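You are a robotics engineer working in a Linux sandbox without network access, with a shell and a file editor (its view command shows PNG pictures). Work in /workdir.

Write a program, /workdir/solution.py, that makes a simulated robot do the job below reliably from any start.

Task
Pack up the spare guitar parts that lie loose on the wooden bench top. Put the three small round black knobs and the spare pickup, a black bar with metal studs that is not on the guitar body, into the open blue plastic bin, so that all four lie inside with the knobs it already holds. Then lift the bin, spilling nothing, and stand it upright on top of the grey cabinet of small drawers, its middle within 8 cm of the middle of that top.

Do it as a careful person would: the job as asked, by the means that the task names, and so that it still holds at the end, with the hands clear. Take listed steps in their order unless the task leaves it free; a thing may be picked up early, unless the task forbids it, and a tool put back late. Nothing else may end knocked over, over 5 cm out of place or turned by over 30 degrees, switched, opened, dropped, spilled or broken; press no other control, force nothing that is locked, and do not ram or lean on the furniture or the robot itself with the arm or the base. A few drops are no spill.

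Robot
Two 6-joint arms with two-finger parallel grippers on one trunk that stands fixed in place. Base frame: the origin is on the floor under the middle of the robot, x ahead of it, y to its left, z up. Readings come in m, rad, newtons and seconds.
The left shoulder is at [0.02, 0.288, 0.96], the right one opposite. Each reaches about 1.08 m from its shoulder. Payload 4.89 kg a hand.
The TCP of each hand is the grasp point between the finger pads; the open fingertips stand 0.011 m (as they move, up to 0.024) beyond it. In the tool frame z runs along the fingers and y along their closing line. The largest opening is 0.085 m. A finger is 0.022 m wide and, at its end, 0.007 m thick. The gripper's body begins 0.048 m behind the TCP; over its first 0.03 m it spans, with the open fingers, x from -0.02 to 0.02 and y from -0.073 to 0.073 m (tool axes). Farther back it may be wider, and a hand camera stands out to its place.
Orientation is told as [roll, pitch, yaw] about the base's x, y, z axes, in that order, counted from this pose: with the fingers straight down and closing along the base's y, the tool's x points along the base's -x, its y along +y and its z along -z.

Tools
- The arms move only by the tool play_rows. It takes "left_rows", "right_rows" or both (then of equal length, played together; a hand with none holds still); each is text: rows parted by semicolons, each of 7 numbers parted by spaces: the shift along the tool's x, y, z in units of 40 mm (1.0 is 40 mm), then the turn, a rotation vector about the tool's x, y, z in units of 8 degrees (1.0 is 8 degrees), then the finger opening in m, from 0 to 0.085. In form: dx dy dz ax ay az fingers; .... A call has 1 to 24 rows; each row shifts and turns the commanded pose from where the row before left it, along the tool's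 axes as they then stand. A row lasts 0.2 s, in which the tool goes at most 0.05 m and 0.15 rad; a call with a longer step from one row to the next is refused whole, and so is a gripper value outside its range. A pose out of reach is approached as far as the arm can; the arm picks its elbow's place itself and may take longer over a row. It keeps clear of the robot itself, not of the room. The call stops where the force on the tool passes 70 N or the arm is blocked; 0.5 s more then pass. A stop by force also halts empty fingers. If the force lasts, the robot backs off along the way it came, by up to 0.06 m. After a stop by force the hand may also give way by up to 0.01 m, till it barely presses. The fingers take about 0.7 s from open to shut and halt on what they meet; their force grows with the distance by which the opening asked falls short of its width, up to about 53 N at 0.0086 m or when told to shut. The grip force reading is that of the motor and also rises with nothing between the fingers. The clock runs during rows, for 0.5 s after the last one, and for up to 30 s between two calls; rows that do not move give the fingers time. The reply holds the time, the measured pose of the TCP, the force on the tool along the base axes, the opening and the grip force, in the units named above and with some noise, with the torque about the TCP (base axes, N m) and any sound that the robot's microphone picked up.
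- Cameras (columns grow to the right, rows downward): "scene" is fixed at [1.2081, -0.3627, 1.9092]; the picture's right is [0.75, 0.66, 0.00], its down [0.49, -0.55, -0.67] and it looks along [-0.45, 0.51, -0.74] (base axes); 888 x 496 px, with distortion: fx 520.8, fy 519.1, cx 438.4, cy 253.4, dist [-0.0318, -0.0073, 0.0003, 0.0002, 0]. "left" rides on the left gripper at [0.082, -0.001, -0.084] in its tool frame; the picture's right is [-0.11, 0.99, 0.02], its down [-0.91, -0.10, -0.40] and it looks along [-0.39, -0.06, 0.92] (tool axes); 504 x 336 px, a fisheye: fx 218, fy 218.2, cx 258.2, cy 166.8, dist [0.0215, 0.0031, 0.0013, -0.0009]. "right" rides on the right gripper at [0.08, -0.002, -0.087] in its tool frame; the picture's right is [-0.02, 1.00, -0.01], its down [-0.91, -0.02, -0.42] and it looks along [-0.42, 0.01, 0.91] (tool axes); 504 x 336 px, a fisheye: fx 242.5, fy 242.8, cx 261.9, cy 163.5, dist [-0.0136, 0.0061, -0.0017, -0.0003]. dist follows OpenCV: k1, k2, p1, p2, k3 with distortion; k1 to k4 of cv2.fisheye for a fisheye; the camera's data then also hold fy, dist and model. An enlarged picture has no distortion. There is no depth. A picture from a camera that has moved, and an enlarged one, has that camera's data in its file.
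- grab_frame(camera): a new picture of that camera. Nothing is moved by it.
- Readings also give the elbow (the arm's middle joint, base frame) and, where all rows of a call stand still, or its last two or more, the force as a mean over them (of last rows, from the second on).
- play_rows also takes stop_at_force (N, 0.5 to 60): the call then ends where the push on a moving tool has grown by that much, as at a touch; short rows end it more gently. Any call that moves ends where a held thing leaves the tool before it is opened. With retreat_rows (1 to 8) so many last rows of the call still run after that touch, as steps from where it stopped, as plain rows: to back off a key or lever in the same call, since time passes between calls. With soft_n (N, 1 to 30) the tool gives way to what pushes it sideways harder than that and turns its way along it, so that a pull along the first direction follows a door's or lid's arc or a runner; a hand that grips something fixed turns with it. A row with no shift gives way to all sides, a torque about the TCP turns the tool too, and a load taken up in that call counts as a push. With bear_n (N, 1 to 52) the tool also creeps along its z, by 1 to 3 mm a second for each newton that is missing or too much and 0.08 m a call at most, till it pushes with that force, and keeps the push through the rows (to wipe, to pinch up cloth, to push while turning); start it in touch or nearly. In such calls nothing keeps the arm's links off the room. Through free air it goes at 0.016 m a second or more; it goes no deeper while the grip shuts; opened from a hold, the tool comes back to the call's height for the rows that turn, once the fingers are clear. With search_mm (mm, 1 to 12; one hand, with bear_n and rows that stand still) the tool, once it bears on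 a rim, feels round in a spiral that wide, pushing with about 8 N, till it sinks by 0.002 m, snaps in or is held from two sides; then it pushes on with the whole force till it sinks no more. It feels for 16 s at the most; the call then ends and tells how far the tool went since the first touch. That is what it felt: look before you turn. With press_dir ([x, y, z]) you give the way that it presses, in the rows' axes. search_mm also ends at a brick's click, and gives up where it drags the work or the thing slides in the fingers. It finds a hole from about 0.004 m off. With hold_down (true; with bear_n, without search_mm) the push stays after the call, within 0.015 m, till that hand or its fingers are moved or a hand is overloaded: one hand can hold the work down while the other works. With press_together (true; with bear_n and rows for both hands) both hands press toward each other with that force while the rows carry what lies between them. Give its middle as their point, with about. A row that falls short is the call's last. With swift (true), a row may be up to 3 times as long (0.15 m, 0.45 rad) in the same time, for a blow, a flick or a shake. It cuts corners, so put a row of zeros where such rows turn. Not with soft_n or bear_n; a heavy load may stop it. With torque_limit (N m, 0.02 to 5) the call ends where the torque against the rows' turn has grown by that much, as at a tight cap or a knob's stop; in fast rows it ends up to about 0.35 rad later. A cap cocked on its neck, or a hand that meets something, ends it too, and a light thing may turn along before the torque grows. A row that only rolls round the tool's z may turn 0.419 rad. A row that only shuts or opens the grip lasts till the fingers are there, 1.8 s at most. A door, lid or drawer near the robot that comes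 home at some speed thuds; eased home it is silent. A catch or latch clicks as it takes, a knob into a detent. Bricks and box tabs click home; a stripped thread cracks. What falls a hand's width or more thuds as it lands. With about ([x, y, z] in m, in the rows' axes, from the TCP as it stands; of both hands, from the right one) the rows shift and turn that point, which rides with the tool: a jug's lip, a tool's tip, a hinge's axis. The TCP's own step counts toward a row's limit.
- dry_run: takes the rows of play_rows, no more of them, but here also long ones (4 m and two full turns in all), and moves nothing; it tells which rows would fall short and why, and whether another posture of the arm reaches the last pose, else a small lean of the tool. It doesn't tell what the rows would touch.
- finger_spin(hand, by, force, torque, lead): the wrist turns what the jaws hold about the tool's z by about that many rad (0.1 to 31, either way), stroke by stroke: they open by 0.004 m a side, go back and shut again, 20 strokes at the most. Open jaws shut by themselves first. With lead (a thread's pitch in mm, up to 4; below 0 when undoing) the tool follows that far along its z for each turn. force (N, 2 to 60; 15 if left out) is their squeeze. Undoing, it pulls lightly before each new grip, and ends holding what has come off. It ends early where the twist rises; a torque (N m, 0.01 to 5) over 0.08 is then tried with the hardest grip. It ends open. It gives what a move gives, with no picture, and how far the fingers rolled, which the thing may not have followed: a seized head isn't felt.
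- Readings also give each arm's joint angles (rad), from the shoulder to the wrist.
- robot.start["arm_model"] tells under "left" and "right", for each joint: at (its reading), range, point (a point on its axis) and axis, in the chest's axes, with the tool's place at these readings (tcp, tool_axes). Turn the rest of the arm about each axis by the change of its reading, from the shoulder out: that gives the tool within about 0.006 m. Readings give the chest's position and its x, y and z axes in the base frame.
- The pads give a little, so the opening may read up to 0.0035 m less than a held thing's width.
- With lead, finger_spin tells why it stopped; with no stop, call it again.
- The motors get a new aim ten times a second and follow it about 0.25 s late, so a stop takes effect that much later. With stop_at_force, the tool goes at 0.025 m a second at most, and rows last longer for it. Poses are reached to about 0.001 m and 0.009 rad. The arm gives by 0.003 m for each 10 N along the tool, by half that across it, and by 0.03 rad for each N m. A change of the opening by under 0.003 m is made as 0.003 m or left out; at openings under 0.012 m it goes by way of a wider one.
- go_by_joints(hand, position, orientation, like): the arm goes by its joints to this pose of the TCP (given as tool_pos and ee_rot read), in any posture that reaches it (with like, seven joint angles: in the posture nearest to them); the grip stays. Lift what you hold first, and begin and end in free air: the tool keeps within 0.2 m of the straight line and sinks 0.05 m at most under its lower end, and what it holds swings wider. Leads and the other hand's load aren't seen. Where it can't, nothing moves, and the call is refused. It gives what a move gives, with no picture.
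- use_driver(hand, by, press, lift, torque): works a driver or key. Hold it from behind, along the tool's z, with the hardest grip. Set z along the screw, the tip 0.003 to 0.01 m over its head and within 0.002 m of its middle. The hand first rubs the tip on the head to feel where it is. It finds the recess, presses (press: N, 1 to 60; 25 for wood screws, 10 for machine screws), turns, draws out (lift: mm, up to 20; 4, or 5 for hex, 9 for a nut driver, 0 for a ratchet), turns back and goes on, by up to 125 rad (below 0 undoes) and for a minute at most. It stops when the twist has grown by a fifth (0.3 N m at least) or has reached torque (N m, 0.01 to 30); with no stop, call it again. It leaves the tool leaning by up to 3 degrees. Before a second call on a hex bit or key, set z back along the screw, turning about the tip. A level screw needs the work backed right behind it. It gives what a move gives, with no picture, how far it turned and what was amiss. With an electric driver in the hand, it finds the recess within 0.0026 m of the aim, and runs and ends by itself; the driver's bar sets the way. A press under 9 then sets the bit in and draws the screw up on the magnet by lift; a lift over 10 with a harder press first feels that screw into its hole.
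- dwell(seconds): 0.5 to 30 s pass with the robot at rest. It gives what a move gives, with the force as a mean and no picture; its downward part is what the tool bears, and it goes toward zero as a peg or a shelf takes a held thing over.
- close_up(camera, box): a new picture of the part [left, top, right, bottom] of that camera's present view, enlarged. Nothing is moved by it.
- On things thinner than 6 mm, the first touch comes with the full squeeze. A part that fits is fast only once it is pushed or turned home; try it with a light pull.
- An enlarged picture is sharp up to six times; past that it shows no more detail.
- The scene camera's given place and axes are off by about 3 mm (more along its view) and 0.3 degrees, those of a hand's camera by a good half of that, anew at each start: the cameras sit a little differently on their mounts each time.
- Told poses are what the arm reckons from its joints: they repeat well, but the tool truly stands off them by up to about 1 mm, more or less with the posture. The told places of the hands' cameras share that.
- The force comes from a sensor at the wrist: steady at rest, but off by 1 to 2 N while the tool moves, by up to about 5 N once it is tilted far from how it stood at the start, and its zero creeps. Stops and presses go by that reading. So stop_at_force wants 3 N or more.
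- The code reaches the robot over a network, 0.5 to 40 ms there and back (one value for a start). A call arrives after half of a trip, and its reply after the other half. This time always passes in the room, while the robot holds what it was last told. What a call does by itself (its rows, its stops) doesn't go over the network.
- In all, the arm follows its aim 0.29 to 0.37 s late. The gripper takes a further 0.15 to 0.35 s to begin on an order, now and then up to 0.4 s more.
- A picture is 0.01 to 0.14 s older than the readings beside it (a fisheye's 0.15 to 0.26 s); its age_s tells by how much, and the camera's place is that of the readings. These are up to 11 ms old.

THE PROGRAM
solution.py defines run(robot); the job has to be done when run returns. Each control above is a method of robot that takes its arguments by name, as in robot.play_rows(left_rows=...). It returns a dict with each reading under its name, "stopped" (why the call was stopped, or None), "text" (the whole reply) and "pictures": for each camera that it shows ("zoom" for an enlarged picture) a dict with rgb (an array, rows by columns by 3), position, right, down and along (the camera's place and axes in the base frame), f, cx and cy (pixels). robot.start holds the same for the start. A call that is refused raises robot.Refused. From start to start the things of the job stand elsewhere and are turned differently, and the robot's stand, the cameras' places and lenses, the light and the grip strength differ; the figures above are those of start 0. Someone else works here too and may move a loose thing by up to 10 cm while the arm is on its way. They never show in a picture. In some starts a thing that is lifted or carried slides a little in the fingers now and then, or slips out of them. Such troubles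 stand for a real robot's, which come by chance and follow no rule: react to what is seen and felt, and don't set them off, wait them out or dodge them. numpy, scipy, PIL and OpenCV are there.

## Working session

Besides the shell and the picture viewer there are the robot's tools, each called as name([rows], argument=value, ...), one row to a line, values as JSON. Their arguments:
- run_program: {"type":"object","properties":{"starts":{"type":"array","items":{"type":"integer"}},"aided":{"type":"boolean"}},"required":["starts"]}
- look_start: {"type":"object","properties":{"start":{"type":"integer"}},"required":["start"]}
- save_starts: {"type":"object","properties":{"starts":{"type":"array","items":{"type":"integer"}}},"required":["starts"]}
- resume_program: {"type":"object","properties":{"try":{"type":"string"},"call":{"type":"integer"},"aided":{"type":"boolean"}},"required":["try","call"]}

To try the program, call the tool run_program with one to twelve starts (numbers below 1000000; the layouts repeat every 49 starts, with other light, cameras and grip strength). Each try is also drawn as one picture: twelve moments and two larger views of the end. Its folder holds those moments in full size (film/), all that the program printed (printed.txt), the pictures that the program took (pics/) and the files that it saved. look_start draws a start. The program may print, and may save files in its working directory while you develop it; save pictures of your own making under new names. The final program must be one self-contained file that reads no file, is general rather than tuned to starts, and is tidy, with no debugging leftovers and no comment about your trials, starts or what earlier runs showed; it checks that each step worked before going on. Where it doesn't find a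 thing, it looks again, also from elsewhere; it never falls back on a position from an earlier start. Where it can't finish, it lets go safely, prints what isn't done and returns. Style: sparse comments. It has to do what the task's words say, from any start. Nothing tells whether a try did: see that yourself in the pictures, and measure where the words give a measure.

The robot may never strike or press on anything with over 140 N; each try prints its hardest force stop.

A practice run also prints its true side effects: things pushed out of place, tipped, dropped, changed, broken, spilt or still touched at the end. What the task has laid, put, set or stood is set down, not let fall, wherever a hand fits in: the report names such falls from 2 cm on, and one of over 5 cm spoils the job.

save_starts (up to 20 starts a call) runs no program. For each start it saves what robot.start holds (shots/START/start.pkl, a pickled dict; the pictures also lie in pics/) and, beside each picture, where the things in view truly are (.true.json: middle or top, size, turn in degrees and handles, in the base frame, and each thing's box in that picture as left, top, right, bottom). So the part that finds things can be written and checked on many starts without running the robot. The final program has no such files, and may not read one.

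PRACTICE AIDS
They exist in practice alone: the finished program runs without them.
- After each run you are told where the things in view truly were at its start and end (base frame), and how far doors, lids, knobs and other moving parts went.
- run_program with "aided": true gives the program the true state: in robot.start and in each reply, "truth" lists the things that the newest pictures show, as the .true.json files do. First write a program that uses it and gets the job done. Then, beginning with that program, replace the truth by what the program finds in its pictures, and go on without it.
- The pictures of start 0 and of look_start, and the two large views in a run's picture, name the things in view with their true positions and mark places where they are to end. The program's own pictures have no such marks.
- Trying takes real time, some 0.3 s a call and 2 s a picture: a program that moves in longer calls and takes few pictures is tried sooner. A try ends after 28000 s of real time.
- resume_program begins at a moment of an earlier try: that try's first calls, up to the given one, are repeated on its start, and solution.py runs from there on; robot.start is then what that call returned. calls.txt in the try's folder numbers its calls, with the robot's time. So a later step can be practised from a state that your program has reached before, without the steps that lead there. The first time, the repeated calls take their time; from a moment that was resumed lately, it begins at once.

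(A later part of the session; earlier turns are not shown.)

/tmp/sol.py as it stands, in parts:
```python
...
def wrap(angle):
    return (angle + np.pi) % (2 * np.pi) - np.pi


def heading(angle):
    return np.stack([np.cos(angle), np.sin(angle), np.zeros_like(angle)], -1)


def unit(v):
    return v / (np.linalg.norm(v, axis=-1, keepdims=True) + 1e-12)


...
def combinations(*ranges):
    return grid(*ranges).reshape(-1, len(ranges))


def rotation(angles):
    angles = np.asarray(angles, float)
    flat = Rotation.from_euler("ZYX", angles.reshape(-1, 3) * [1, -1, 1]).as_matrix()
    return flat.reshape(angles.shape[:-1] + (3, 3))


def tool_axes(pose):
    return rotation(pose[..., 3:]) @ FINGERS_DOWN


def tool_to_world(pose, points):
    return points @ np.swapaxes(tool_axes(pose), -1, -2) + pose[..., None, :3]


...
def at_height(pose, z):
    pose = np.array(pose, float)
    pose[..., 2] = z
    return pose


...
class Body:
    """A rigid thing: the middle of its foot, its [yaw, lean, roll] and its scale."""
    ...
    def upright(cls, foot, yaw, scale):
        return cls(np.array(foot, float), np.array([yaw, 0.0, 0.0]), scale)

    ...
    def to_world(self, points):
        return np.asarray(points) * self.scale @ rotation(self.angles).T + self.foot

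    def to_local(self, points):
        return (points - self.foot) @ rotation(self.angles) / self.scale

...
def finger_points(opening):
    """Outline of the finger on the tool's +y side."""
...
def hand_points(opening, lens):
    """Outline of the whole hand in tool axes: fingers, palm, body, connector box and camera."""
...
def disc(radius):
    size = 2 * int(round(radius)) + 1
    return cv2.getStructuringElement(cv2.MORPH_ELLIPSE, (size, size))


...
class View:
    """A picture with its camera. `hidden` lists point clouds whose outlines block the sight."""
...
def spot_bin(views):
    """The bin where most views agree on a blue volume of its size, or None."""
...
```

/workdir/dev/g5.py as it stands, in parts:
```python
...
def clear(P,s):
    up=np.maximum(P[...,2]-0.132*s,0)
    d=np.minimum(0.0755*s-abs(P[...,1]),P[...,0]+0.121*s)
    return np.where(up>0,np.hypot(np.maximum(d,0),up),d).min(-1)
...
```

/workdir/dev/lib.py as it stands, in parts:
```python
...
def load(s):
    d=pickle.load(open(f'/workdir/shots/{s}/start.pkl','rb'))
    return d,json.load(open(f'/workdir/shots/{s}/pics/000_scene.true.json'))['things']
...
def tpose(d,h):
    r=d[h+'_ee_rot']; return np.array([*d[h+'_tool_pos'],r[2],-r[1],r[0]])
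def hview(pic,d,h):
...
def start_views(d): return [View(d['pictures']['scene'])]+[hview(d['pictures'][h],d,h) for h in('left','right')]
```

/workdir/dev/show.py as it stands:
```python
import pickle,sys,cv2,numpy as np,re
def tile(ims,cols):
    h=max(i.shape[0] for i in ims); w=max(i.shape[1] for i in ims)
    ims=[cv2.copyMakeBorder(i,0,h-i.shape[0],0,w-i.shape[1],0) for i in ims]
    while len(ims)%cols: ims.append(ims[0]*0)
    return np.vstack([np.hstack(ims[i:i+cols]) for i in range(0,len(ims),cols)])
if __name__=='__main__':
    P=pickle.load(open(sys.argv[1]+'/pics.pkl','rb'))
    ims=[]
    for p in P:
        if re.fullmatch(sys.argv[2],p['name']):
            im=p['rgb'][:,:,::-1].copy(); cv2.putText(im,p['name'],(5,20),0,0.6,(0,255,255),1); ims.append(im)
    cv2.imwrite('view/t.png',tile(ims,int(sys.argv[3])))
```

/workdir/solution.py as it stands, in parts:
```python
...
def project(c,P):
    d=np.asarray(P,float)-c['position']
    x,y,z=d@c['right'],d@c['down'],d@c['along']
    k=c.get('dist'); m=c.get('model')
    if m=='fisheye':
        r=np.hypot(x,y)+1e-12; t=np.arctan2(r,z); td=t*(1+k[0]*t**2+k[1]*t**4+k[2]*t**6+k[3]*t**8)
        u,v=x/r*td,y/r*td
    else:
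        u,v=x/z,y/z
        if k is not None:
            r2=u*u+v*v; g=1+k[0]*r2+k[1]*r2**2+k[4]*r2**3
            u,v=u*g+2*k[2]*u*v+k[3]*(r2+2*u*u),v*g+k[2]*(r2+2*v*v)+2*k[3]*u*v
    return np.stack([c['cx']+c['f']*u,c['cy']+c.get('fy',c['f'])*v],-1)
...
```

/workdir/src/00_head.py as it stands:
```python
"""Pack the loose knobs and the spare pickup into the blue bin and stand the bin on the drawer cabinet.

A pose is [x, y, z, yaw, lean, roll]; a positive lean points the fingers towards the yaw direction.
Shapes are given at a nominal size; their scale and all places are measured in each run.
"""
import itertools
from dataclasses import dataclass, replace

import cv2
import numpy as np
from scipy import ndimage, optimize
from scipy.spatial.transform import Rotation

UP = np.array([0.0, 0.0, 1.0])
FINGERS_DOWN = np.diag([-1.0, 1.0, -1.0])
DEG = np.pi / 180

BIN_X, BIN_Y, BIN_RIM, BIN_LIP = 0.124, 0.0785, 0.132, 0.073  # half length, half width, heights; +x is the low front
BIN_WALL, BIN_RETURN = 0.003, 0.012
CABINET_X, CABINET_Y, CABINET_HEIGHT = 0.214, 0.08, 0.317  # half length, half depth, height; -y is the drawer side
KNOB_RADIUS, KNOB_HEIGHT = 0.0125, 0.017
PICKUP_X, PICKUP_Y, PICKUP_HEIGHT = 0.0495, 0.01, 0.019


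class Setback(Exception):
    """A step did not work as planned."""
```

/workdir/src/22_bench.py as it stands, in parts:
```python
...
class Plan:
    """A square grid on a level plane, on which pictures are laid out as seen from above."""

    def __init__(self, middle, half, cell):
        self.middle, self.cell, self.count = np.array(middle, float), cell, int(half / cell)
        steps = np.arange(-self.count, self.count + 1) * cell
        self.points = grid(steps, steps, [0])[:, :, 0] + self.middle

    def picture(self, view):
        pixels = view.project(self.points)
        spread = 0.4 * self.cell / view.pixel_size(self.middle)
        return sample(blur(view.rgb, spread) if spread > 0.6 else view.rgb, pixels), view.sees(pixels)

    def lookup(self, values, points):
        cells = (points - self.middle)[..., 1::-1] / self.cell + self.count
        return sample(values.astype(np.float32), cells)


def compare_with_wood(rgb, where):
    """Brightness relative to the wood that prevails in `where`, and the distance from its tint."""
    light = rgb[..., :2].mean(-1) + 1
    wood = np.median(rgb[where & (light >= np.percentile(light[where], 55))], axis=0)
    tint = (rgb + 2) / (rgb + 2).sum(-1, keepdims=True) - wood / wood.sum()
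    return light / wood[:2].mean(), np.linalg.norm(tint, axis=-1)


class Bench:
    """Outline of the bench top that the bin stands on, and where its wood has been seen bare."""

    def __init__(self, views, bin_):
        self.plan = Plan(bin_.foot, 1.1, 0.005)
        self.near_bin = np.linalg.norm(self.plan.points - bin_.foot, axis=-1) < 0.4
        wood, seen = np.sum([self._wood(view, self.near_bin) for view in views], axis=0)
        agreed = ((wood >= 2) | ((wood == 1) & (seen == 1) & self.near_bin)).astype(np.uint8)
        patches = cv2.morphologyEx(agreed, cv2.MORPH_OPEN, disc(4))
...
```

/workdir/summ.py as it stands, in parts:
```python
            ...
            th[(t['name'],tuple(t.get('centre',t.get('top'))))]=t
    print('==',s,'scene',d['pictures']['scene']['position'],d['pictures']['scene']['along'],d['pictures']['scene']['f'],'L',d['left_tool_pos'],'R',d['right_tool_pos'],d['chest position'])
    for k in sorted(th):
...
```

View /workdir/view/t.png

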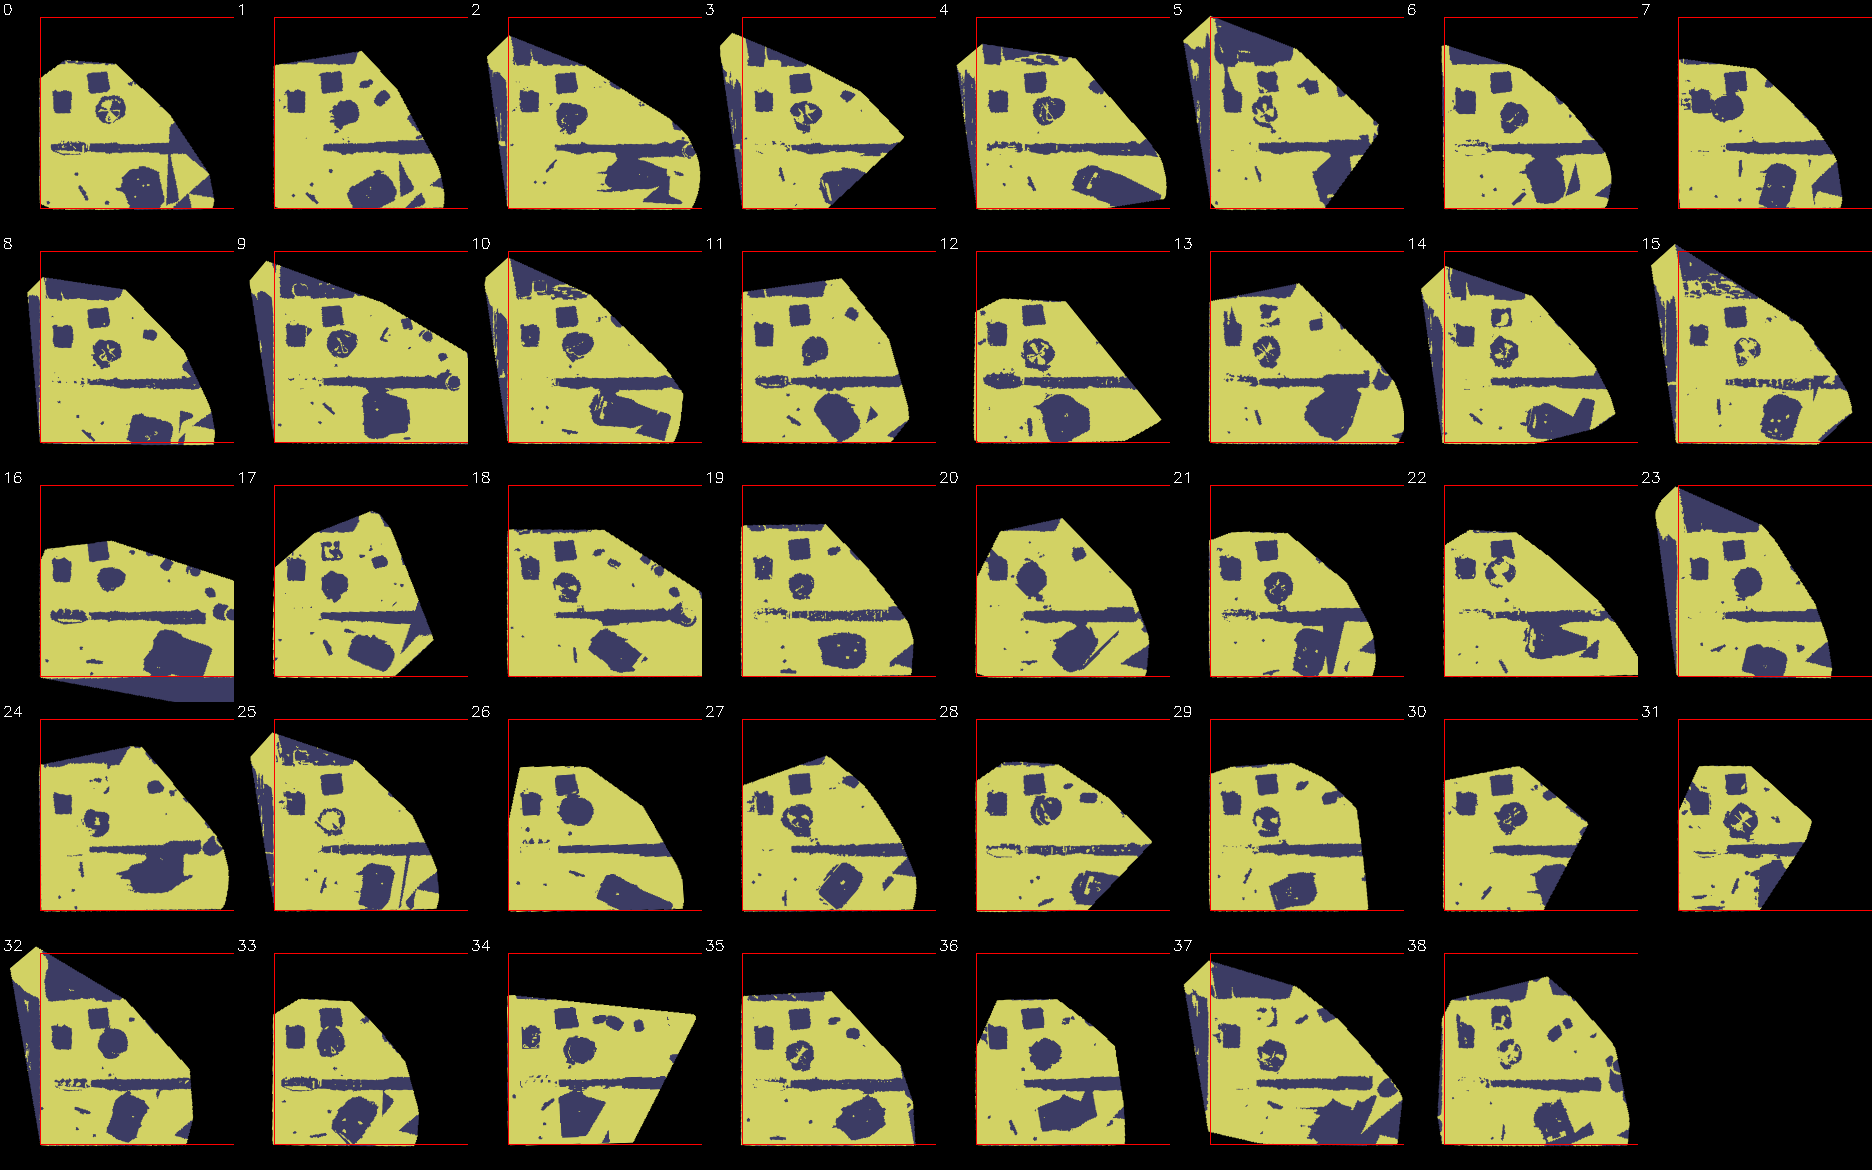

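```bash
cd /workdir; python3 - <<'E'
s=open('src/22_bench.py').read()
s=s[:s.index('class Bench:')]+'''def wood_in(view, plan, where):
    rgb, seen = plan.picture(view)
    if (seen & where).sum() < 1500:
        return np.zeros_like(seen)
    light, tint = compare_with_wood(rgb, seen & where)
    return seen & (light > 0.6) & (light < 1.5) & (tint < 0.045)


class Bench:
    """The top that the bin stands on, bounded by its two edges towards the robot."""

    def __init__(self, views, bin_):
        plan = Plan(bin_.foot, 0.95, 0.005)
        near_bin = np.linalg.norm(plan.points - bin_.foot, axis=-1) < 0.4
        near_robot = np.linalg.norm(plan.points[..., :2], axis=-1) < np.linalg.norm(bin_.foot[:2]) + 0.25
        wood = (np.sum([wood_in(view, plan, near_bin) for view in views], axis=0) >= 2) & near_robot
        labels, _ = ndimage.label(cv2.morphologyEx(wood.astype(np.uint8), cv2.MORPH_OPEN, disc(3)))
        sizes = np.bincount(labels.ravel())
        points = plan.points[(labels > 0) & (sizes[labels] > 1200)]
        if len(points) < 2000:
            raise Setback("the bench top was not seen")
        self.middle = points.mean(0)

        def edge(angle):
            depth = points @ heading(angle)
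            start = np.percentile(depth, 0.3)
            return start, (abs(depth - start) < 0.012).sum()

        away = np.arctan2(self.middle[1], self.middle[0])
        self.yaw = max(away + np.arange(-90, 0, 0.5) * DEG, key=lambda a: edge(a)[1] + edge(a + np.pi / 2)[1])
        self.inward = heading(self.yaw + np.array([0, np.pi / 2]))
        self.edges = np.array([edge(self.yaw)[0], edge(self.yaw + np.pi / 2)[0]])

    def from_edge(self, points):
        return (points @ self.inward.T - self.edges).min(-1)


'''
open('src/22_bench.py','w').write(s)
E
cat > dev/t2.py <<'E'
from lib import *
for s in range(39):
    d,th=load(s); V=start_views(d); b=true_bin(th); t=time.time(); B=Bench(V,b); c=true_cab(th)
    print(s,round(wrap(B.yaw-c.yaw)/DEG,1),c.to_local(B.edges@B.inward)[:2].round(3),c.to_local(B.middle)[:2].round(2),end=' | ' if s%3<2 else '\n')
E
python3 dev/t2.py
cat > src/30_arm.py <<'E'
# ---------------------------------------------------------------- the arms

class Arm:
    def __init__(self, robot, name):
        self.robot, self.name = robot, name
        self.side = 1 if name == "left" else -1
        self.reading = robot.start
        model = robot.start["arm_model"][name]
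        point, axis = np.array(model["point"]), np.array(model["axis"])
        self.base = point[0] + robot.start["chest position"]
        self.upper_arm, self.forearm = (np.linalg.norm(np.cross(point[b] - point[a], axis[1]))
                                        for a, b in ((1, 3), (3, 4)))
        self.wrist_offset = abs((point[5] - point[0]) @ axis[1])
        self.wrist_length = abs((point[6] - point[4]) @ axis[5])
        self.hand_length = abs((model["tcp"] - point[5]) @ axis[6])
        self.pose = self.measured
        self.opening = 0.085
        self.lens = (robot.start["pictures"][name]["position"] - self.pose[:3]) @ tool_axes(self.pose)

    @property
    def measured(self):
        roll, pitch, yaw = self.reading[self.name + "_ee_rot"]
        return np.array([*self.reading[self.name + "_tool_pos"], yaw, -pitch, roll])

    @property
    def width(self):
        return self.reading[self.name + "_width"]

    def outline(self, opening):
        return hand_points(opening, self.lens)

    def posture(self, poses):
        """Elbow-up inverse kinematics: the arm's bearing, its spare reach, two wrist angles and wrist points."""
        axes = tool_axes(poses)
        x, z = axes[..., 0], axes[..., 2]
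        wrist = poses[..., :3] - self.hand_length * z - self.base
        radius = np.hypot(wrist[..., 0], wrist[..., 1])
        bearing = np.arctan2(wrist[..., 1], wrist[..., 0])
        bearing = bearing + self.side * np.arcsin(np.minimum(self.wrist_offset / radius, 1))
        ahead, aside = heading(bearing), heading(bearing + np.pi / 2)
        link = unit(np.cross(z, aside))
        forearm_end = wrist - self.wrist_length * link + self.side * self.wrist_offset * aside
        return Posture(bearing=bearing, radius=radius,
                       spare=self.upper_arm + self.forearm - np.linalg.norm(forearm_end, axis=-1),
                       swing=np.arcsin(np.clip((z * aside).sum(-1), -1, 1)),
                       twist=np.arctan2((x * np.cross(z, link)).sum(-1), -(x * link).sum(-1)),
                       joints=np.stack([wrist, wrist - self.wrist_length * link, forearm_end], -2) + self.base)

    def slack(self, poses):
        """How comfortably poses are reached, roughly in metres; negative where they are not."""
        posture = self.posture(poses)
        return np.min([posture.spare - 0.008,
                       posture.radius - 0.3,
                       np.hypot(*np.moveaxis(poses[..., :2] - self.base[:2], -1, 0)) - 0.26,
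                       posture.joints[..., 0, 0] - 0.16,
                       0.1 * (62 * DEG - abs(posture.swing)),
                       0.1 * (165 * DEG - abs(posture.twist)),
                       0.2 * (66 * DEG + self.side * posture.bearing),
                       0.2 * (110 * DEG - self.side * posture.bearing)], axis=0)

    def unwound(self, pose):
        """The same pose, with the yaw that the last joint reaches without passing its limit."""
        posture = self.posture(pose)
        yaw = posture.bearing + posture.twist
        return np.array([*pose[:3], yaw + wrap(pose[3] - yaw), *pose[4:]])

    def route(self, poses, step):
        """Poses one row apart along straight legs, bent where these would leave the arm's reach."""
        corners = [self.unwound(np.asarray(pose, float)) for pose in poses]
        path = np.vstack([np.linspace(a, b, 60) for a, b in zip(corners, corners[1:])])
        ends = self.posture(path[[0, -1]])
        for _ in range(4):
            posture = self.posture(path)
            push = (np.minimum(posture.spare - min(0.012, *ends.spare), 0)
                    - np.minimum(posture.radius - min(0.34, *ends.radius), 0))
            path[:, :3] += push[:, None] * heading(posture.bearing)
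        changes = np.diff(path, axis=0)
        effort = np.maximum(np.linalg.norm(changes[:, :3], axis=1), abs(changes[:, 3:]).sum(1) / 3.2) / step
        progress = np.concatenate([[0], np.cumsum(effort + 1e-9)])
        marks = np.linspace(0, progress[-1], int(progress[-1]) + 2)
        return np.stack([np.interp(marks, progress, column) for column in path.T], 1)

    def _play(self, path, **options):
        axes = tool_axes(path)
        shifts = np.einsum("ni,nij->nj", np.diff(path[:, :3], axis=0), axes[:-1]) / 0.04
        turns = Rotation.from_matrix(np.swapaxes(axes[:-1], 1, 2) @ axes[1:]).as_rotvec() / (8 * DEG)
        rows = ";".join(" ".join(f"{value:.5f}" for value in (*shift, *turn, self.opening))
                        for shift, turn in zip(shifts, turns))
        self.reading = self.robot.play_rows(**{self.name + "_rows": rows}, **options)
        miss = self.measured - path[-1]
        miss[3:] = wrap(miss[3:])
        arrived = not self.reading["stopped"] and abs(miss[:3]).max() < 0.006 and abs(miss[3:]).max() < 0.06
        # Rows build on the commanded pose, which the readings only show with the joints' play.
        self.pose = path[-1] + (0.25 if arrived else 1) * miss
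        return arrived

    def try_go(self, *poses, step=0.04, **options):
        path = self.route([self.pose, *poses], step)
        return all(self._play(path[i:i + 25], **options) for i in range(0, len(path) - 1, 24))

    def go(self, *poses, **options):
        if not self.try_go(*poses, **options):
            raise Setback(f"the {self.name} arm did not arrive ({self.reading['stopped'] or 'out of reach'})")

    def travel(self, pose, height, **options):
        """Go by way of at least this height."""
        top = max(height, self.pose[2], pose[2])
        self.go(at_height(self.pose, top), at_height(pose, top), pose, **options)

    def touches(self, pose, force=4, step=0.005):
        return not self.try_go(pose, step=step, stop_at_force=force)

    def grip(self, opening):
        self.opening = float(np.clip(opening, 0, 0.085))
        self._play(np.tile(self.pose, (3, 1)))
        return self.width

    def upward_force(self):
        self.reading = self.robot.dwell(seconds=0.6)
        return self.reading[self.name + "_force"][2]

    def view(self, picture, held=()):
        finger = finger_points(self.width)
        clouds = [finger, finger * [1, -1, 1], combinations([-0.02, 0.02], [-0.04, 0.04], [-0.048, -0.08]), *held]
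        return View(picture, [tool_to_world(self.measured, cloud) for cloud in clouds])

    def look(self, held=()):
        return self.view(self.robot.grab_frame(camera=self.name)["pictures"][self.name], held)

    def zoom(self, target, radius):
        """An enlarged picture of the ball of this radius around the target."""
        wide = self.look()
        middle, half = wide.project(target), wide.focal[0] * np.arctan(radius / np.linalg.norm(target - wide.position))
        box = np.clip([*(middle - half), *(middle + half)], 0, np.tile(wide.clear.shape[::-1], 2) - 1)
        return self.view(self.robot.close_up(camera=self.name, box=[int(v) for v in box])["pictures"]["zoom"])

    def viewpoint(self, target, direction, distance, lowest):
        """The cost and pose of the best view of the target, past the fingers and nearly along the direction."""
        angles = combinations(np.arange(-180, 180, 15), np.arange(-50, 71, 10), np.arange(-40, 41, 10)) * DEG
        axes = rotation(angles) @ FINGERS_DOWN
        sight = axes @ [-np.sin(11 * DEG), 0, np.cos(11 * DEG)]
        poses = np.hstack([target - distance * sight - axes @ self.lens, angles])
        twist = self.posture(poses).twist
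        cost = (np.arccos(np.clip(sight @ unit(direction), -1, 1)) + 0.15 * abs(angles[:, 2])
                + 0.04 * abs(twist - self.posture(self.pose).twist) + 0.02 * abs(twist))
        cost[(self.slack(poses) < 0.005) | (poses[:, 2] < lowest)] = np.inf
        return cost.min(), poses[cost.argmin()]


E
python3 - <<'E'
s=open('/workdir/src/30_arm.py').read()
s=s.replace('class Arm:','''Posture = namedtuple("Posture", "bearing radius spare swing twist joints")


class Arm:''')
open('/workdir/src/30_arm.py','w').write(s)
s=open('/workdir/src/00_head.py').read()
s=s.replace('import itertools\n','from collections import namedtuple\n')
open('/workdir/src/00_head.py','w').write(s)
E
cat > dev/rec.py <<'E'

# ---- development only
import pickle, time
np.set_printoptions(suppress=True,linewidth=200,precision=4)
def named(th,n): return [t for t in th if t['name']==n]
def true_bin(th):
    b=named(th,'knob bin')[0]
    h=np.array(b['handles'][0])-b['centre']
    return Body.upright([*b['centre'][:2],b['foot_top_z'][0]],np.arctan2(h[1],h[0]),b['size'][1]/0.2487)
def true_cab(th):
    c=named(th,'parts cabinet top')[0]; k=c['size'][0]/0.41
    return Body.upright(np.array(c['top'])-UP*k*CABINET_HEIGHT,c['yaw']*DEG,k)
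def err(a,b): return '%s yaw %.1f s %.3f'%(((a.foot-b.foot)*1000).round(1),wrap(a.yaw-b.yaw)/DEG,a.scale-b.scale)
class Rec:
    def __init__(s,robot):
        s.r=robot; s.start=robot.start; s.Refused=robot.Refused; s.pics=[]; s.tag=''; s.truth=robot.start.get('truth')
        s.state={k:v for k,v in robot.start.items() if k not in('pictures','text','truth','arm_model')}
    def __getattr__(s,n):
        def f(**k):
            r=getattr(s.r,n)(**k)
            if r.get('truth') is not None: s.truth=r['truth']
            s.state.update({a:v for a,v in r.items() if a not in('pictures','text','truth')})
            extra={a:v for a,v in r.items() if a not in s.start and 'joints allow' not in a and 'mean' not in a}
            if r.get('stopped') or (extra and n not in('grab_frame','close_up')): print('   [%.0f %s]'%(s.state['clock'],s.tag),n,(r.get('stopped') or '')[:110],extra)
            for c,p in (r.get('pictures') or {}).items():
                p=dict(p); p['rgb']=cv2.imencode('.jpg',p['rgb'],[cv2.IMWRITE_JPEG_QUALITY,97,cv2.IMWRITE_JPEG_SAMPLING_FACTOR,cv2.IMWRITE_JPEG_SAMPLING_FACTOR_444])[1]
                p.update(name=s.tag,cam=k.get('camera'),zoom=c=='zoom',truth=r.get('truth'),state=dict(s.state)); s.pics.append(p)
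            return r
        return f
    def save(s): pickle.dump(s.pics,open('pics.pkl','wb'))
E
cat > dev/e4.py <<'E'
def run(robot):
    rec=Rec(robot)
    try: collect(rec)
    finally: rec.save()
def collect(robot):
    th=robot.start['truth']; L,R=Arm(robot,'left'),Arm(robot,'right'); arms=(L,R)
    V=[View(robot.start['pictures']['scene'])]+[a.view(robot.start['pictures'][a.name]) for a in arms]
    b=spot_bin(V); z0=true_bin(th).foot[2]
    def use(arm):
        o=R if arm is L else L
        p=np.array([*(o.base+0.35*heading(o.side*25*DEG))[:2],z0+0.48,o.side*25*DEG,0,0])
        if np.linalg.norm(o.pose[:3]-p[:3])>0.03: o.travel(p,z0+0.2)
    def look(target,direction,distance,lowest,arms=arms):
        (c,p),a=min(((a.viewpoint(target,direction,distance,lowest),a) for a in arms),key=lambda x:x[0][0]+0.15*np.linalg.norm(x[1].pose[:3]-x[0][1][:3]))
        use(a); a.travel(p,z0+0.2); return a
    robot.tag='bin'
    for sg in(-1,1):
        mid=b.to_world([0,0,BIN_RIM]); a=look(mid,-UP+sg*0.35*np.cross(UP,unit(mid*[1,1,0])),0.3,z0+0.2); a.zoom(mid,0.19)
    B=Bench(V,true_bin(th))
    robot.tag='survey'
    for u,n in[(0.45,0.17),(0.15,0.17),(0.15,0.45),(0.45,0.45)]:
        t=(B.edges+[u,n])@B.inward+UP*z0; a=look(t,-UP,0.42,z0+0.28); a.zoom(t,0.28)
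    robot.tag='pan'; use(L)
    for az in(-25,25):
        d=B.middle-L.base; az0=np.arctan2(d[1],d[0])
        L.travel(np.array([*(L.base+0.52*heading(az0+az*DEG))[:2],z0+0.5,B.yaw+(70-az*0.5)*DEG,45*DEG,0]),z0+0.45); L.look()
    robot.grab_frame(camera='scene')
    robot.tag='cab'; c=true_cab(th)
    for az in(45,85):
        t=c.to_world([0,-0.04,0.22]); look(t,heading(c.yaw+az*DEG)-0.6*UP,0.58,z0+0.4,[L]); L.zoom(t,0.33)
    for t in named(th,'control knob')+named(th,'spare pickup'):
        robot.tag=t['name']; p=np.array(t['centre'])+np.random.uniform(-0.015,0.015,3)*[1,1,0]; a=look(p,-UP,0.28,z0+0.17); a.zoom(p,0.12)
E
cat src/*.py dev/rec.py dev/e4.py > solution.py; df -h /workdir | tail -1
```

```text
0 -0.1 [-0.262 -0.947] [ 0.02 -0.63] | 1 0.4 [-0.259 -0.93 ] [ 0.02 -0.63] | 2 0.1 [-0.265 -0.95 ] [ 0.08 -0.61]
3 0.2 [-0.26  -0.949] [-0.   -0.65] | 4 0.3 [-0.258 -0.951] [ 0.08 -0.64] | 5 0.7 [-0.253 -0.952] [ 0.08 -0.59]
6 0.7 [-0.258 -0.951] [-0.   -0.64] | 7 0.3 [-0.255 -0.942] [ 0.01 -0.63] | 8 -0.1 [-0.26  -0.951] [ 0.05 -0.65]
9 -0.1 [-0.265 -0.947] [ 0.01 -0.65] | 10 -0.1 [-0.263 -0.951] [ 0.03 -0.63] | 11 -0.2 [-0.265 -0.946] [-0.02 -0.63]
12 -0.6 [-0.272 -0.943] [-0.07 -0.68] | 13 -0.2 [-0.266 -0.949] [ 0.05 -0.6 ] | 14 0.2 [-0.268 -0.954] [ 0.02 -0.66]
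15 -0.5 [-0.274 -0.951] [ 0.01 -0.63] | 16 -0.1 [-0.26  -0.951] [ 0.1  -0.62] | 17 -0.4 [-0.265 -0.949] [-0.05 -0.66]
18 0.1 [-0.263 -0.947] [ 0.01 -0.64] | 19 0.1 [-0.264 -0.945] [ 0.06 -0.66] | 20 -1.1 [-0.266 -0.941] [ 0.02 -0.65]
21 0.1 [-0.264 -0.948] [-0.04 -0.66] | 22 0.1 [-0.261 -0.947] [ 0.06 -0.65] | 23 -0.5 [-0.271 -0.945] [-0.02 -0.67]
24 0.5 [-0.255 -0.949] [ 0.1  -0.62] | 25 0.7 [-0.257 -0.946] [ 0.   -0.64] | 26 0.8 [-0.254 -0.952] [ 0.06 -0.68]
27 0.5 [-0.257 -0.95 ] [ 0.01 -0.64] | 28 0.7 [-0.257 -0.954] [ 0.09 -0.61] | 29 -0.2 [-0.263 -0.948] [-0.05 -0.67]
30 -0.4 [-0.264 -0.946] [ 0.05 -0.64] | 31 0.2 [-0.257 -0.947] [-0.05 -0.67] | 32 -0.2 [-0.26 -0.95] [-0.04 -0.65]
33 -0.6 [-0.272 -0.947] [-0.06 -0.66] | 34 0.2 [-0.261 -0.948] [-0.12 -0.64] | 35 -0.4 [-0.268 -0.947] [ 0.07 -0.57]
36 0.1 [-0.261 -0.952] [-0.02 -0.7 ] | 37 -0.0 [-0.271 -0.941] [ 0.07 -0.53] | 38 -0.4 [-0.276 -0.949] [-0.02 -0.65]
/dev/vda        252G  1.7G   80G   3% /
```

run_program(starts=[2,17], aided=true)

```text
start 2: the program ran to its end; ended at 57 s after 44 calls; force stops 0; side effects: none; picture: runs/006_start2/film.png
truly, at the start (base frame, m): control knob middle [0.457, 0.412, 0.891], turned -162.0 degrees; knob bin middle [0.845, -0.208, 0.948], turned 42.0 degrees; control knob middle [0.406, 0.161, 0.891], turned 75.0 degrees; control knob middle [0.443, 0.121, 0.891], turned 104.0 degrees; spare pickup middle [0.538, 0.158, 0.892], turned 7.0 degrees; parts cabinet top top [1.016, 0.654, 1.195], turned -44.0 degrees
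truly, at the end (base frame, m): control knob middle [0.457, 0.412, 0.891], turned -162.0 degrees; knob bin middle [0.845, -0.208, 0.948], turned 42.0 degrees; control knob middle [0.406, 0.161, 0.891], turned 75.0 degrees; control knob middle [0.443, 0.121, 0.891], turned 104.0 degrees; spare pickup middle [0.538, 0.158, 0.892], turned 7.0 degrees; parts cabinet top top [1.016, 0.654, 1.195], turned -44.0 degrees; E tuning key middle [0.625, 0.307, 0.895], turned to -0.0 degrees (shut 0.0, open 360.0); A tuning key middle [0.591, 0.339, 0.895], turned to -0.0 degrees (shut 0.0, open 360.0); D tuning key middle [0.558, 0.372, 0.895], turned to -0.0 degrees (shut 0.0, open 360.0); bass neck middle [0.781, 0.067, 0.904], turned -44.0 degrees; G tuning key middle [0.525, 0.404, 0.895], turned to -0.0 degrees (shut 0.0, open 360.0); screw dish middle [0.819, 0.295, 0.903], turned -47.0 degrees; winder crank middle [0.753, 0.475, 1.039], turned to 0.0 degrees (shut 0.0, open 360.0); neck screw middle [0.957, 0.045, 0.886], turned 13.0 degrees; winder bobbin middle [0.675, 0.55, 0.997], turned to 0.0 degrees (shut 0.0, open 360.0)
truly, parts that move: E tuning key turns from 0 (shut) to 360 (open) degrees: -0 at the start, -0 to -0 on the way, -0 at the end; A tuning key turns from 0 (shut) to 360 (open) degrees: -0 at the start, -0 to -0 on the way, -0 at the end; D tuning key turns from 0 (shut) to 360 (open) degrees: -0 at the start, -0 to -0 on the way, -0 at the end; G tuning key turns from 0 (shut) to 360 (open) degrees: -0 at the start, -0 to -0 on the way, -0 at the end; winder crank turns from 0 (shut) to 360 (open) degrees: 0 at the start, 0 to 0 on the way, 0 at the end; winder bobbin turns from 0 (shut) to 360 (open) degrees: 0 at the start, 0 to 0 on the way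, 0 at the end; top left parts cabinet drawer slides from 0 (shut) to 130 (open) mm: 0 at the start, 0 to 0 on the way, 0 at the end

start 17: the program ran to its end; ended at 47 s after 43 calls; force stops 0; side effects: none; picture: runs/006_start17/film.png
truly, at the start (base frame, m): control knob middle [0.293, 0.449, 0.919], turned -34.0 degrees; knob bin middle [0.852, 0.51, 0.978], turned -110.0 degrees; control knob middle [0.307, 0.568, 0.919], turned 28.0 degrees; control knob middle [0.498, 0.622, 0.919], turned -25.0 degrees; spare pickup middle [0.603, 0.543, 0.921], turned 119.0 degrees; parts cabinet top top [0.482, 1.318, 1.232], turned 4.0 degrees
truly, at the end (base frame, m): control knob middle [0.293, 0.449, 0.919], turned -34.0 degrees; knob bin middle [0.852, 0.51, 0.978], turned -110.0 degrees; control knob middle [0.307, 0.568, 0.919], turned 28.0 degrees; control knob middle [0.498, 0.622, 0.919], turned -25.0 degrees; spare pickup middle [0.603, 0.543, 0.921], turned 119.0 degrees; parts cabinet top top [0.482, 1.318, 1.232], turned 4.0 degrees; barrel knob middle [0.758, 0.505, 0.922], turned -16.0 degrees; skirted knob middle [0.774, 0.534, 0.923], turned -63.0 degrees; dome knob middle [0.797, 0.576, 0.925], turned -110.0 degrees; dome knob middle [0.805, 0.487, 0.925], turned 125.0 degrees; barrel knob middle [0.826, 0.518, 0.922], turned 78.0 degrees; skirted knob middle [0.838, 0.558, 0.923], turned 31.0 degrees; barrel knob middle [0.876, 0.542, 0.922], turned 172.0 degrees; dome knob middle [0.872, 0.505, 0.925], turned -141.0 degrees; skirted knob middle [0.856, 0.465, 0.923], turned -94.0 degrees; bass neck middle [0.767, 0.733, 0.933], turned 4.0 degrees
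truly, parts that move: D tuning key turns from 0 (shut) to 360 (open) degrees: -0 at the start, -0 to -0 on the way, -0 at the end; G tuning key turns from 0 (shut) to 360 (open) degrees: -0 at the start, -0 to -0 on the way, -0 at the end; A tuning key turns from 0 (shut) to 360 (open) degrees: -0 at the start, -0 to -0 on the way, -0 at the end; E tuning key turns from 0 (shut) to 360 (open) degrees: -0 at the start, -0 to -0 on the way, -0 at the end; winder crank turns from 0 (shut) to 360 (open) degrees: 0 at the start, 0 to 0 on the way, 0 at the end; winder bobbin turns from 0 (shut) to 360 (open) degrees: 0 at the start, 0 to 0 on the way, 0 at the end; top left parts cabinet drawer slides from 0 (shut) to 134 (open) mm: 0 at the start, 0 to 0 on the way, 0 at the end
```

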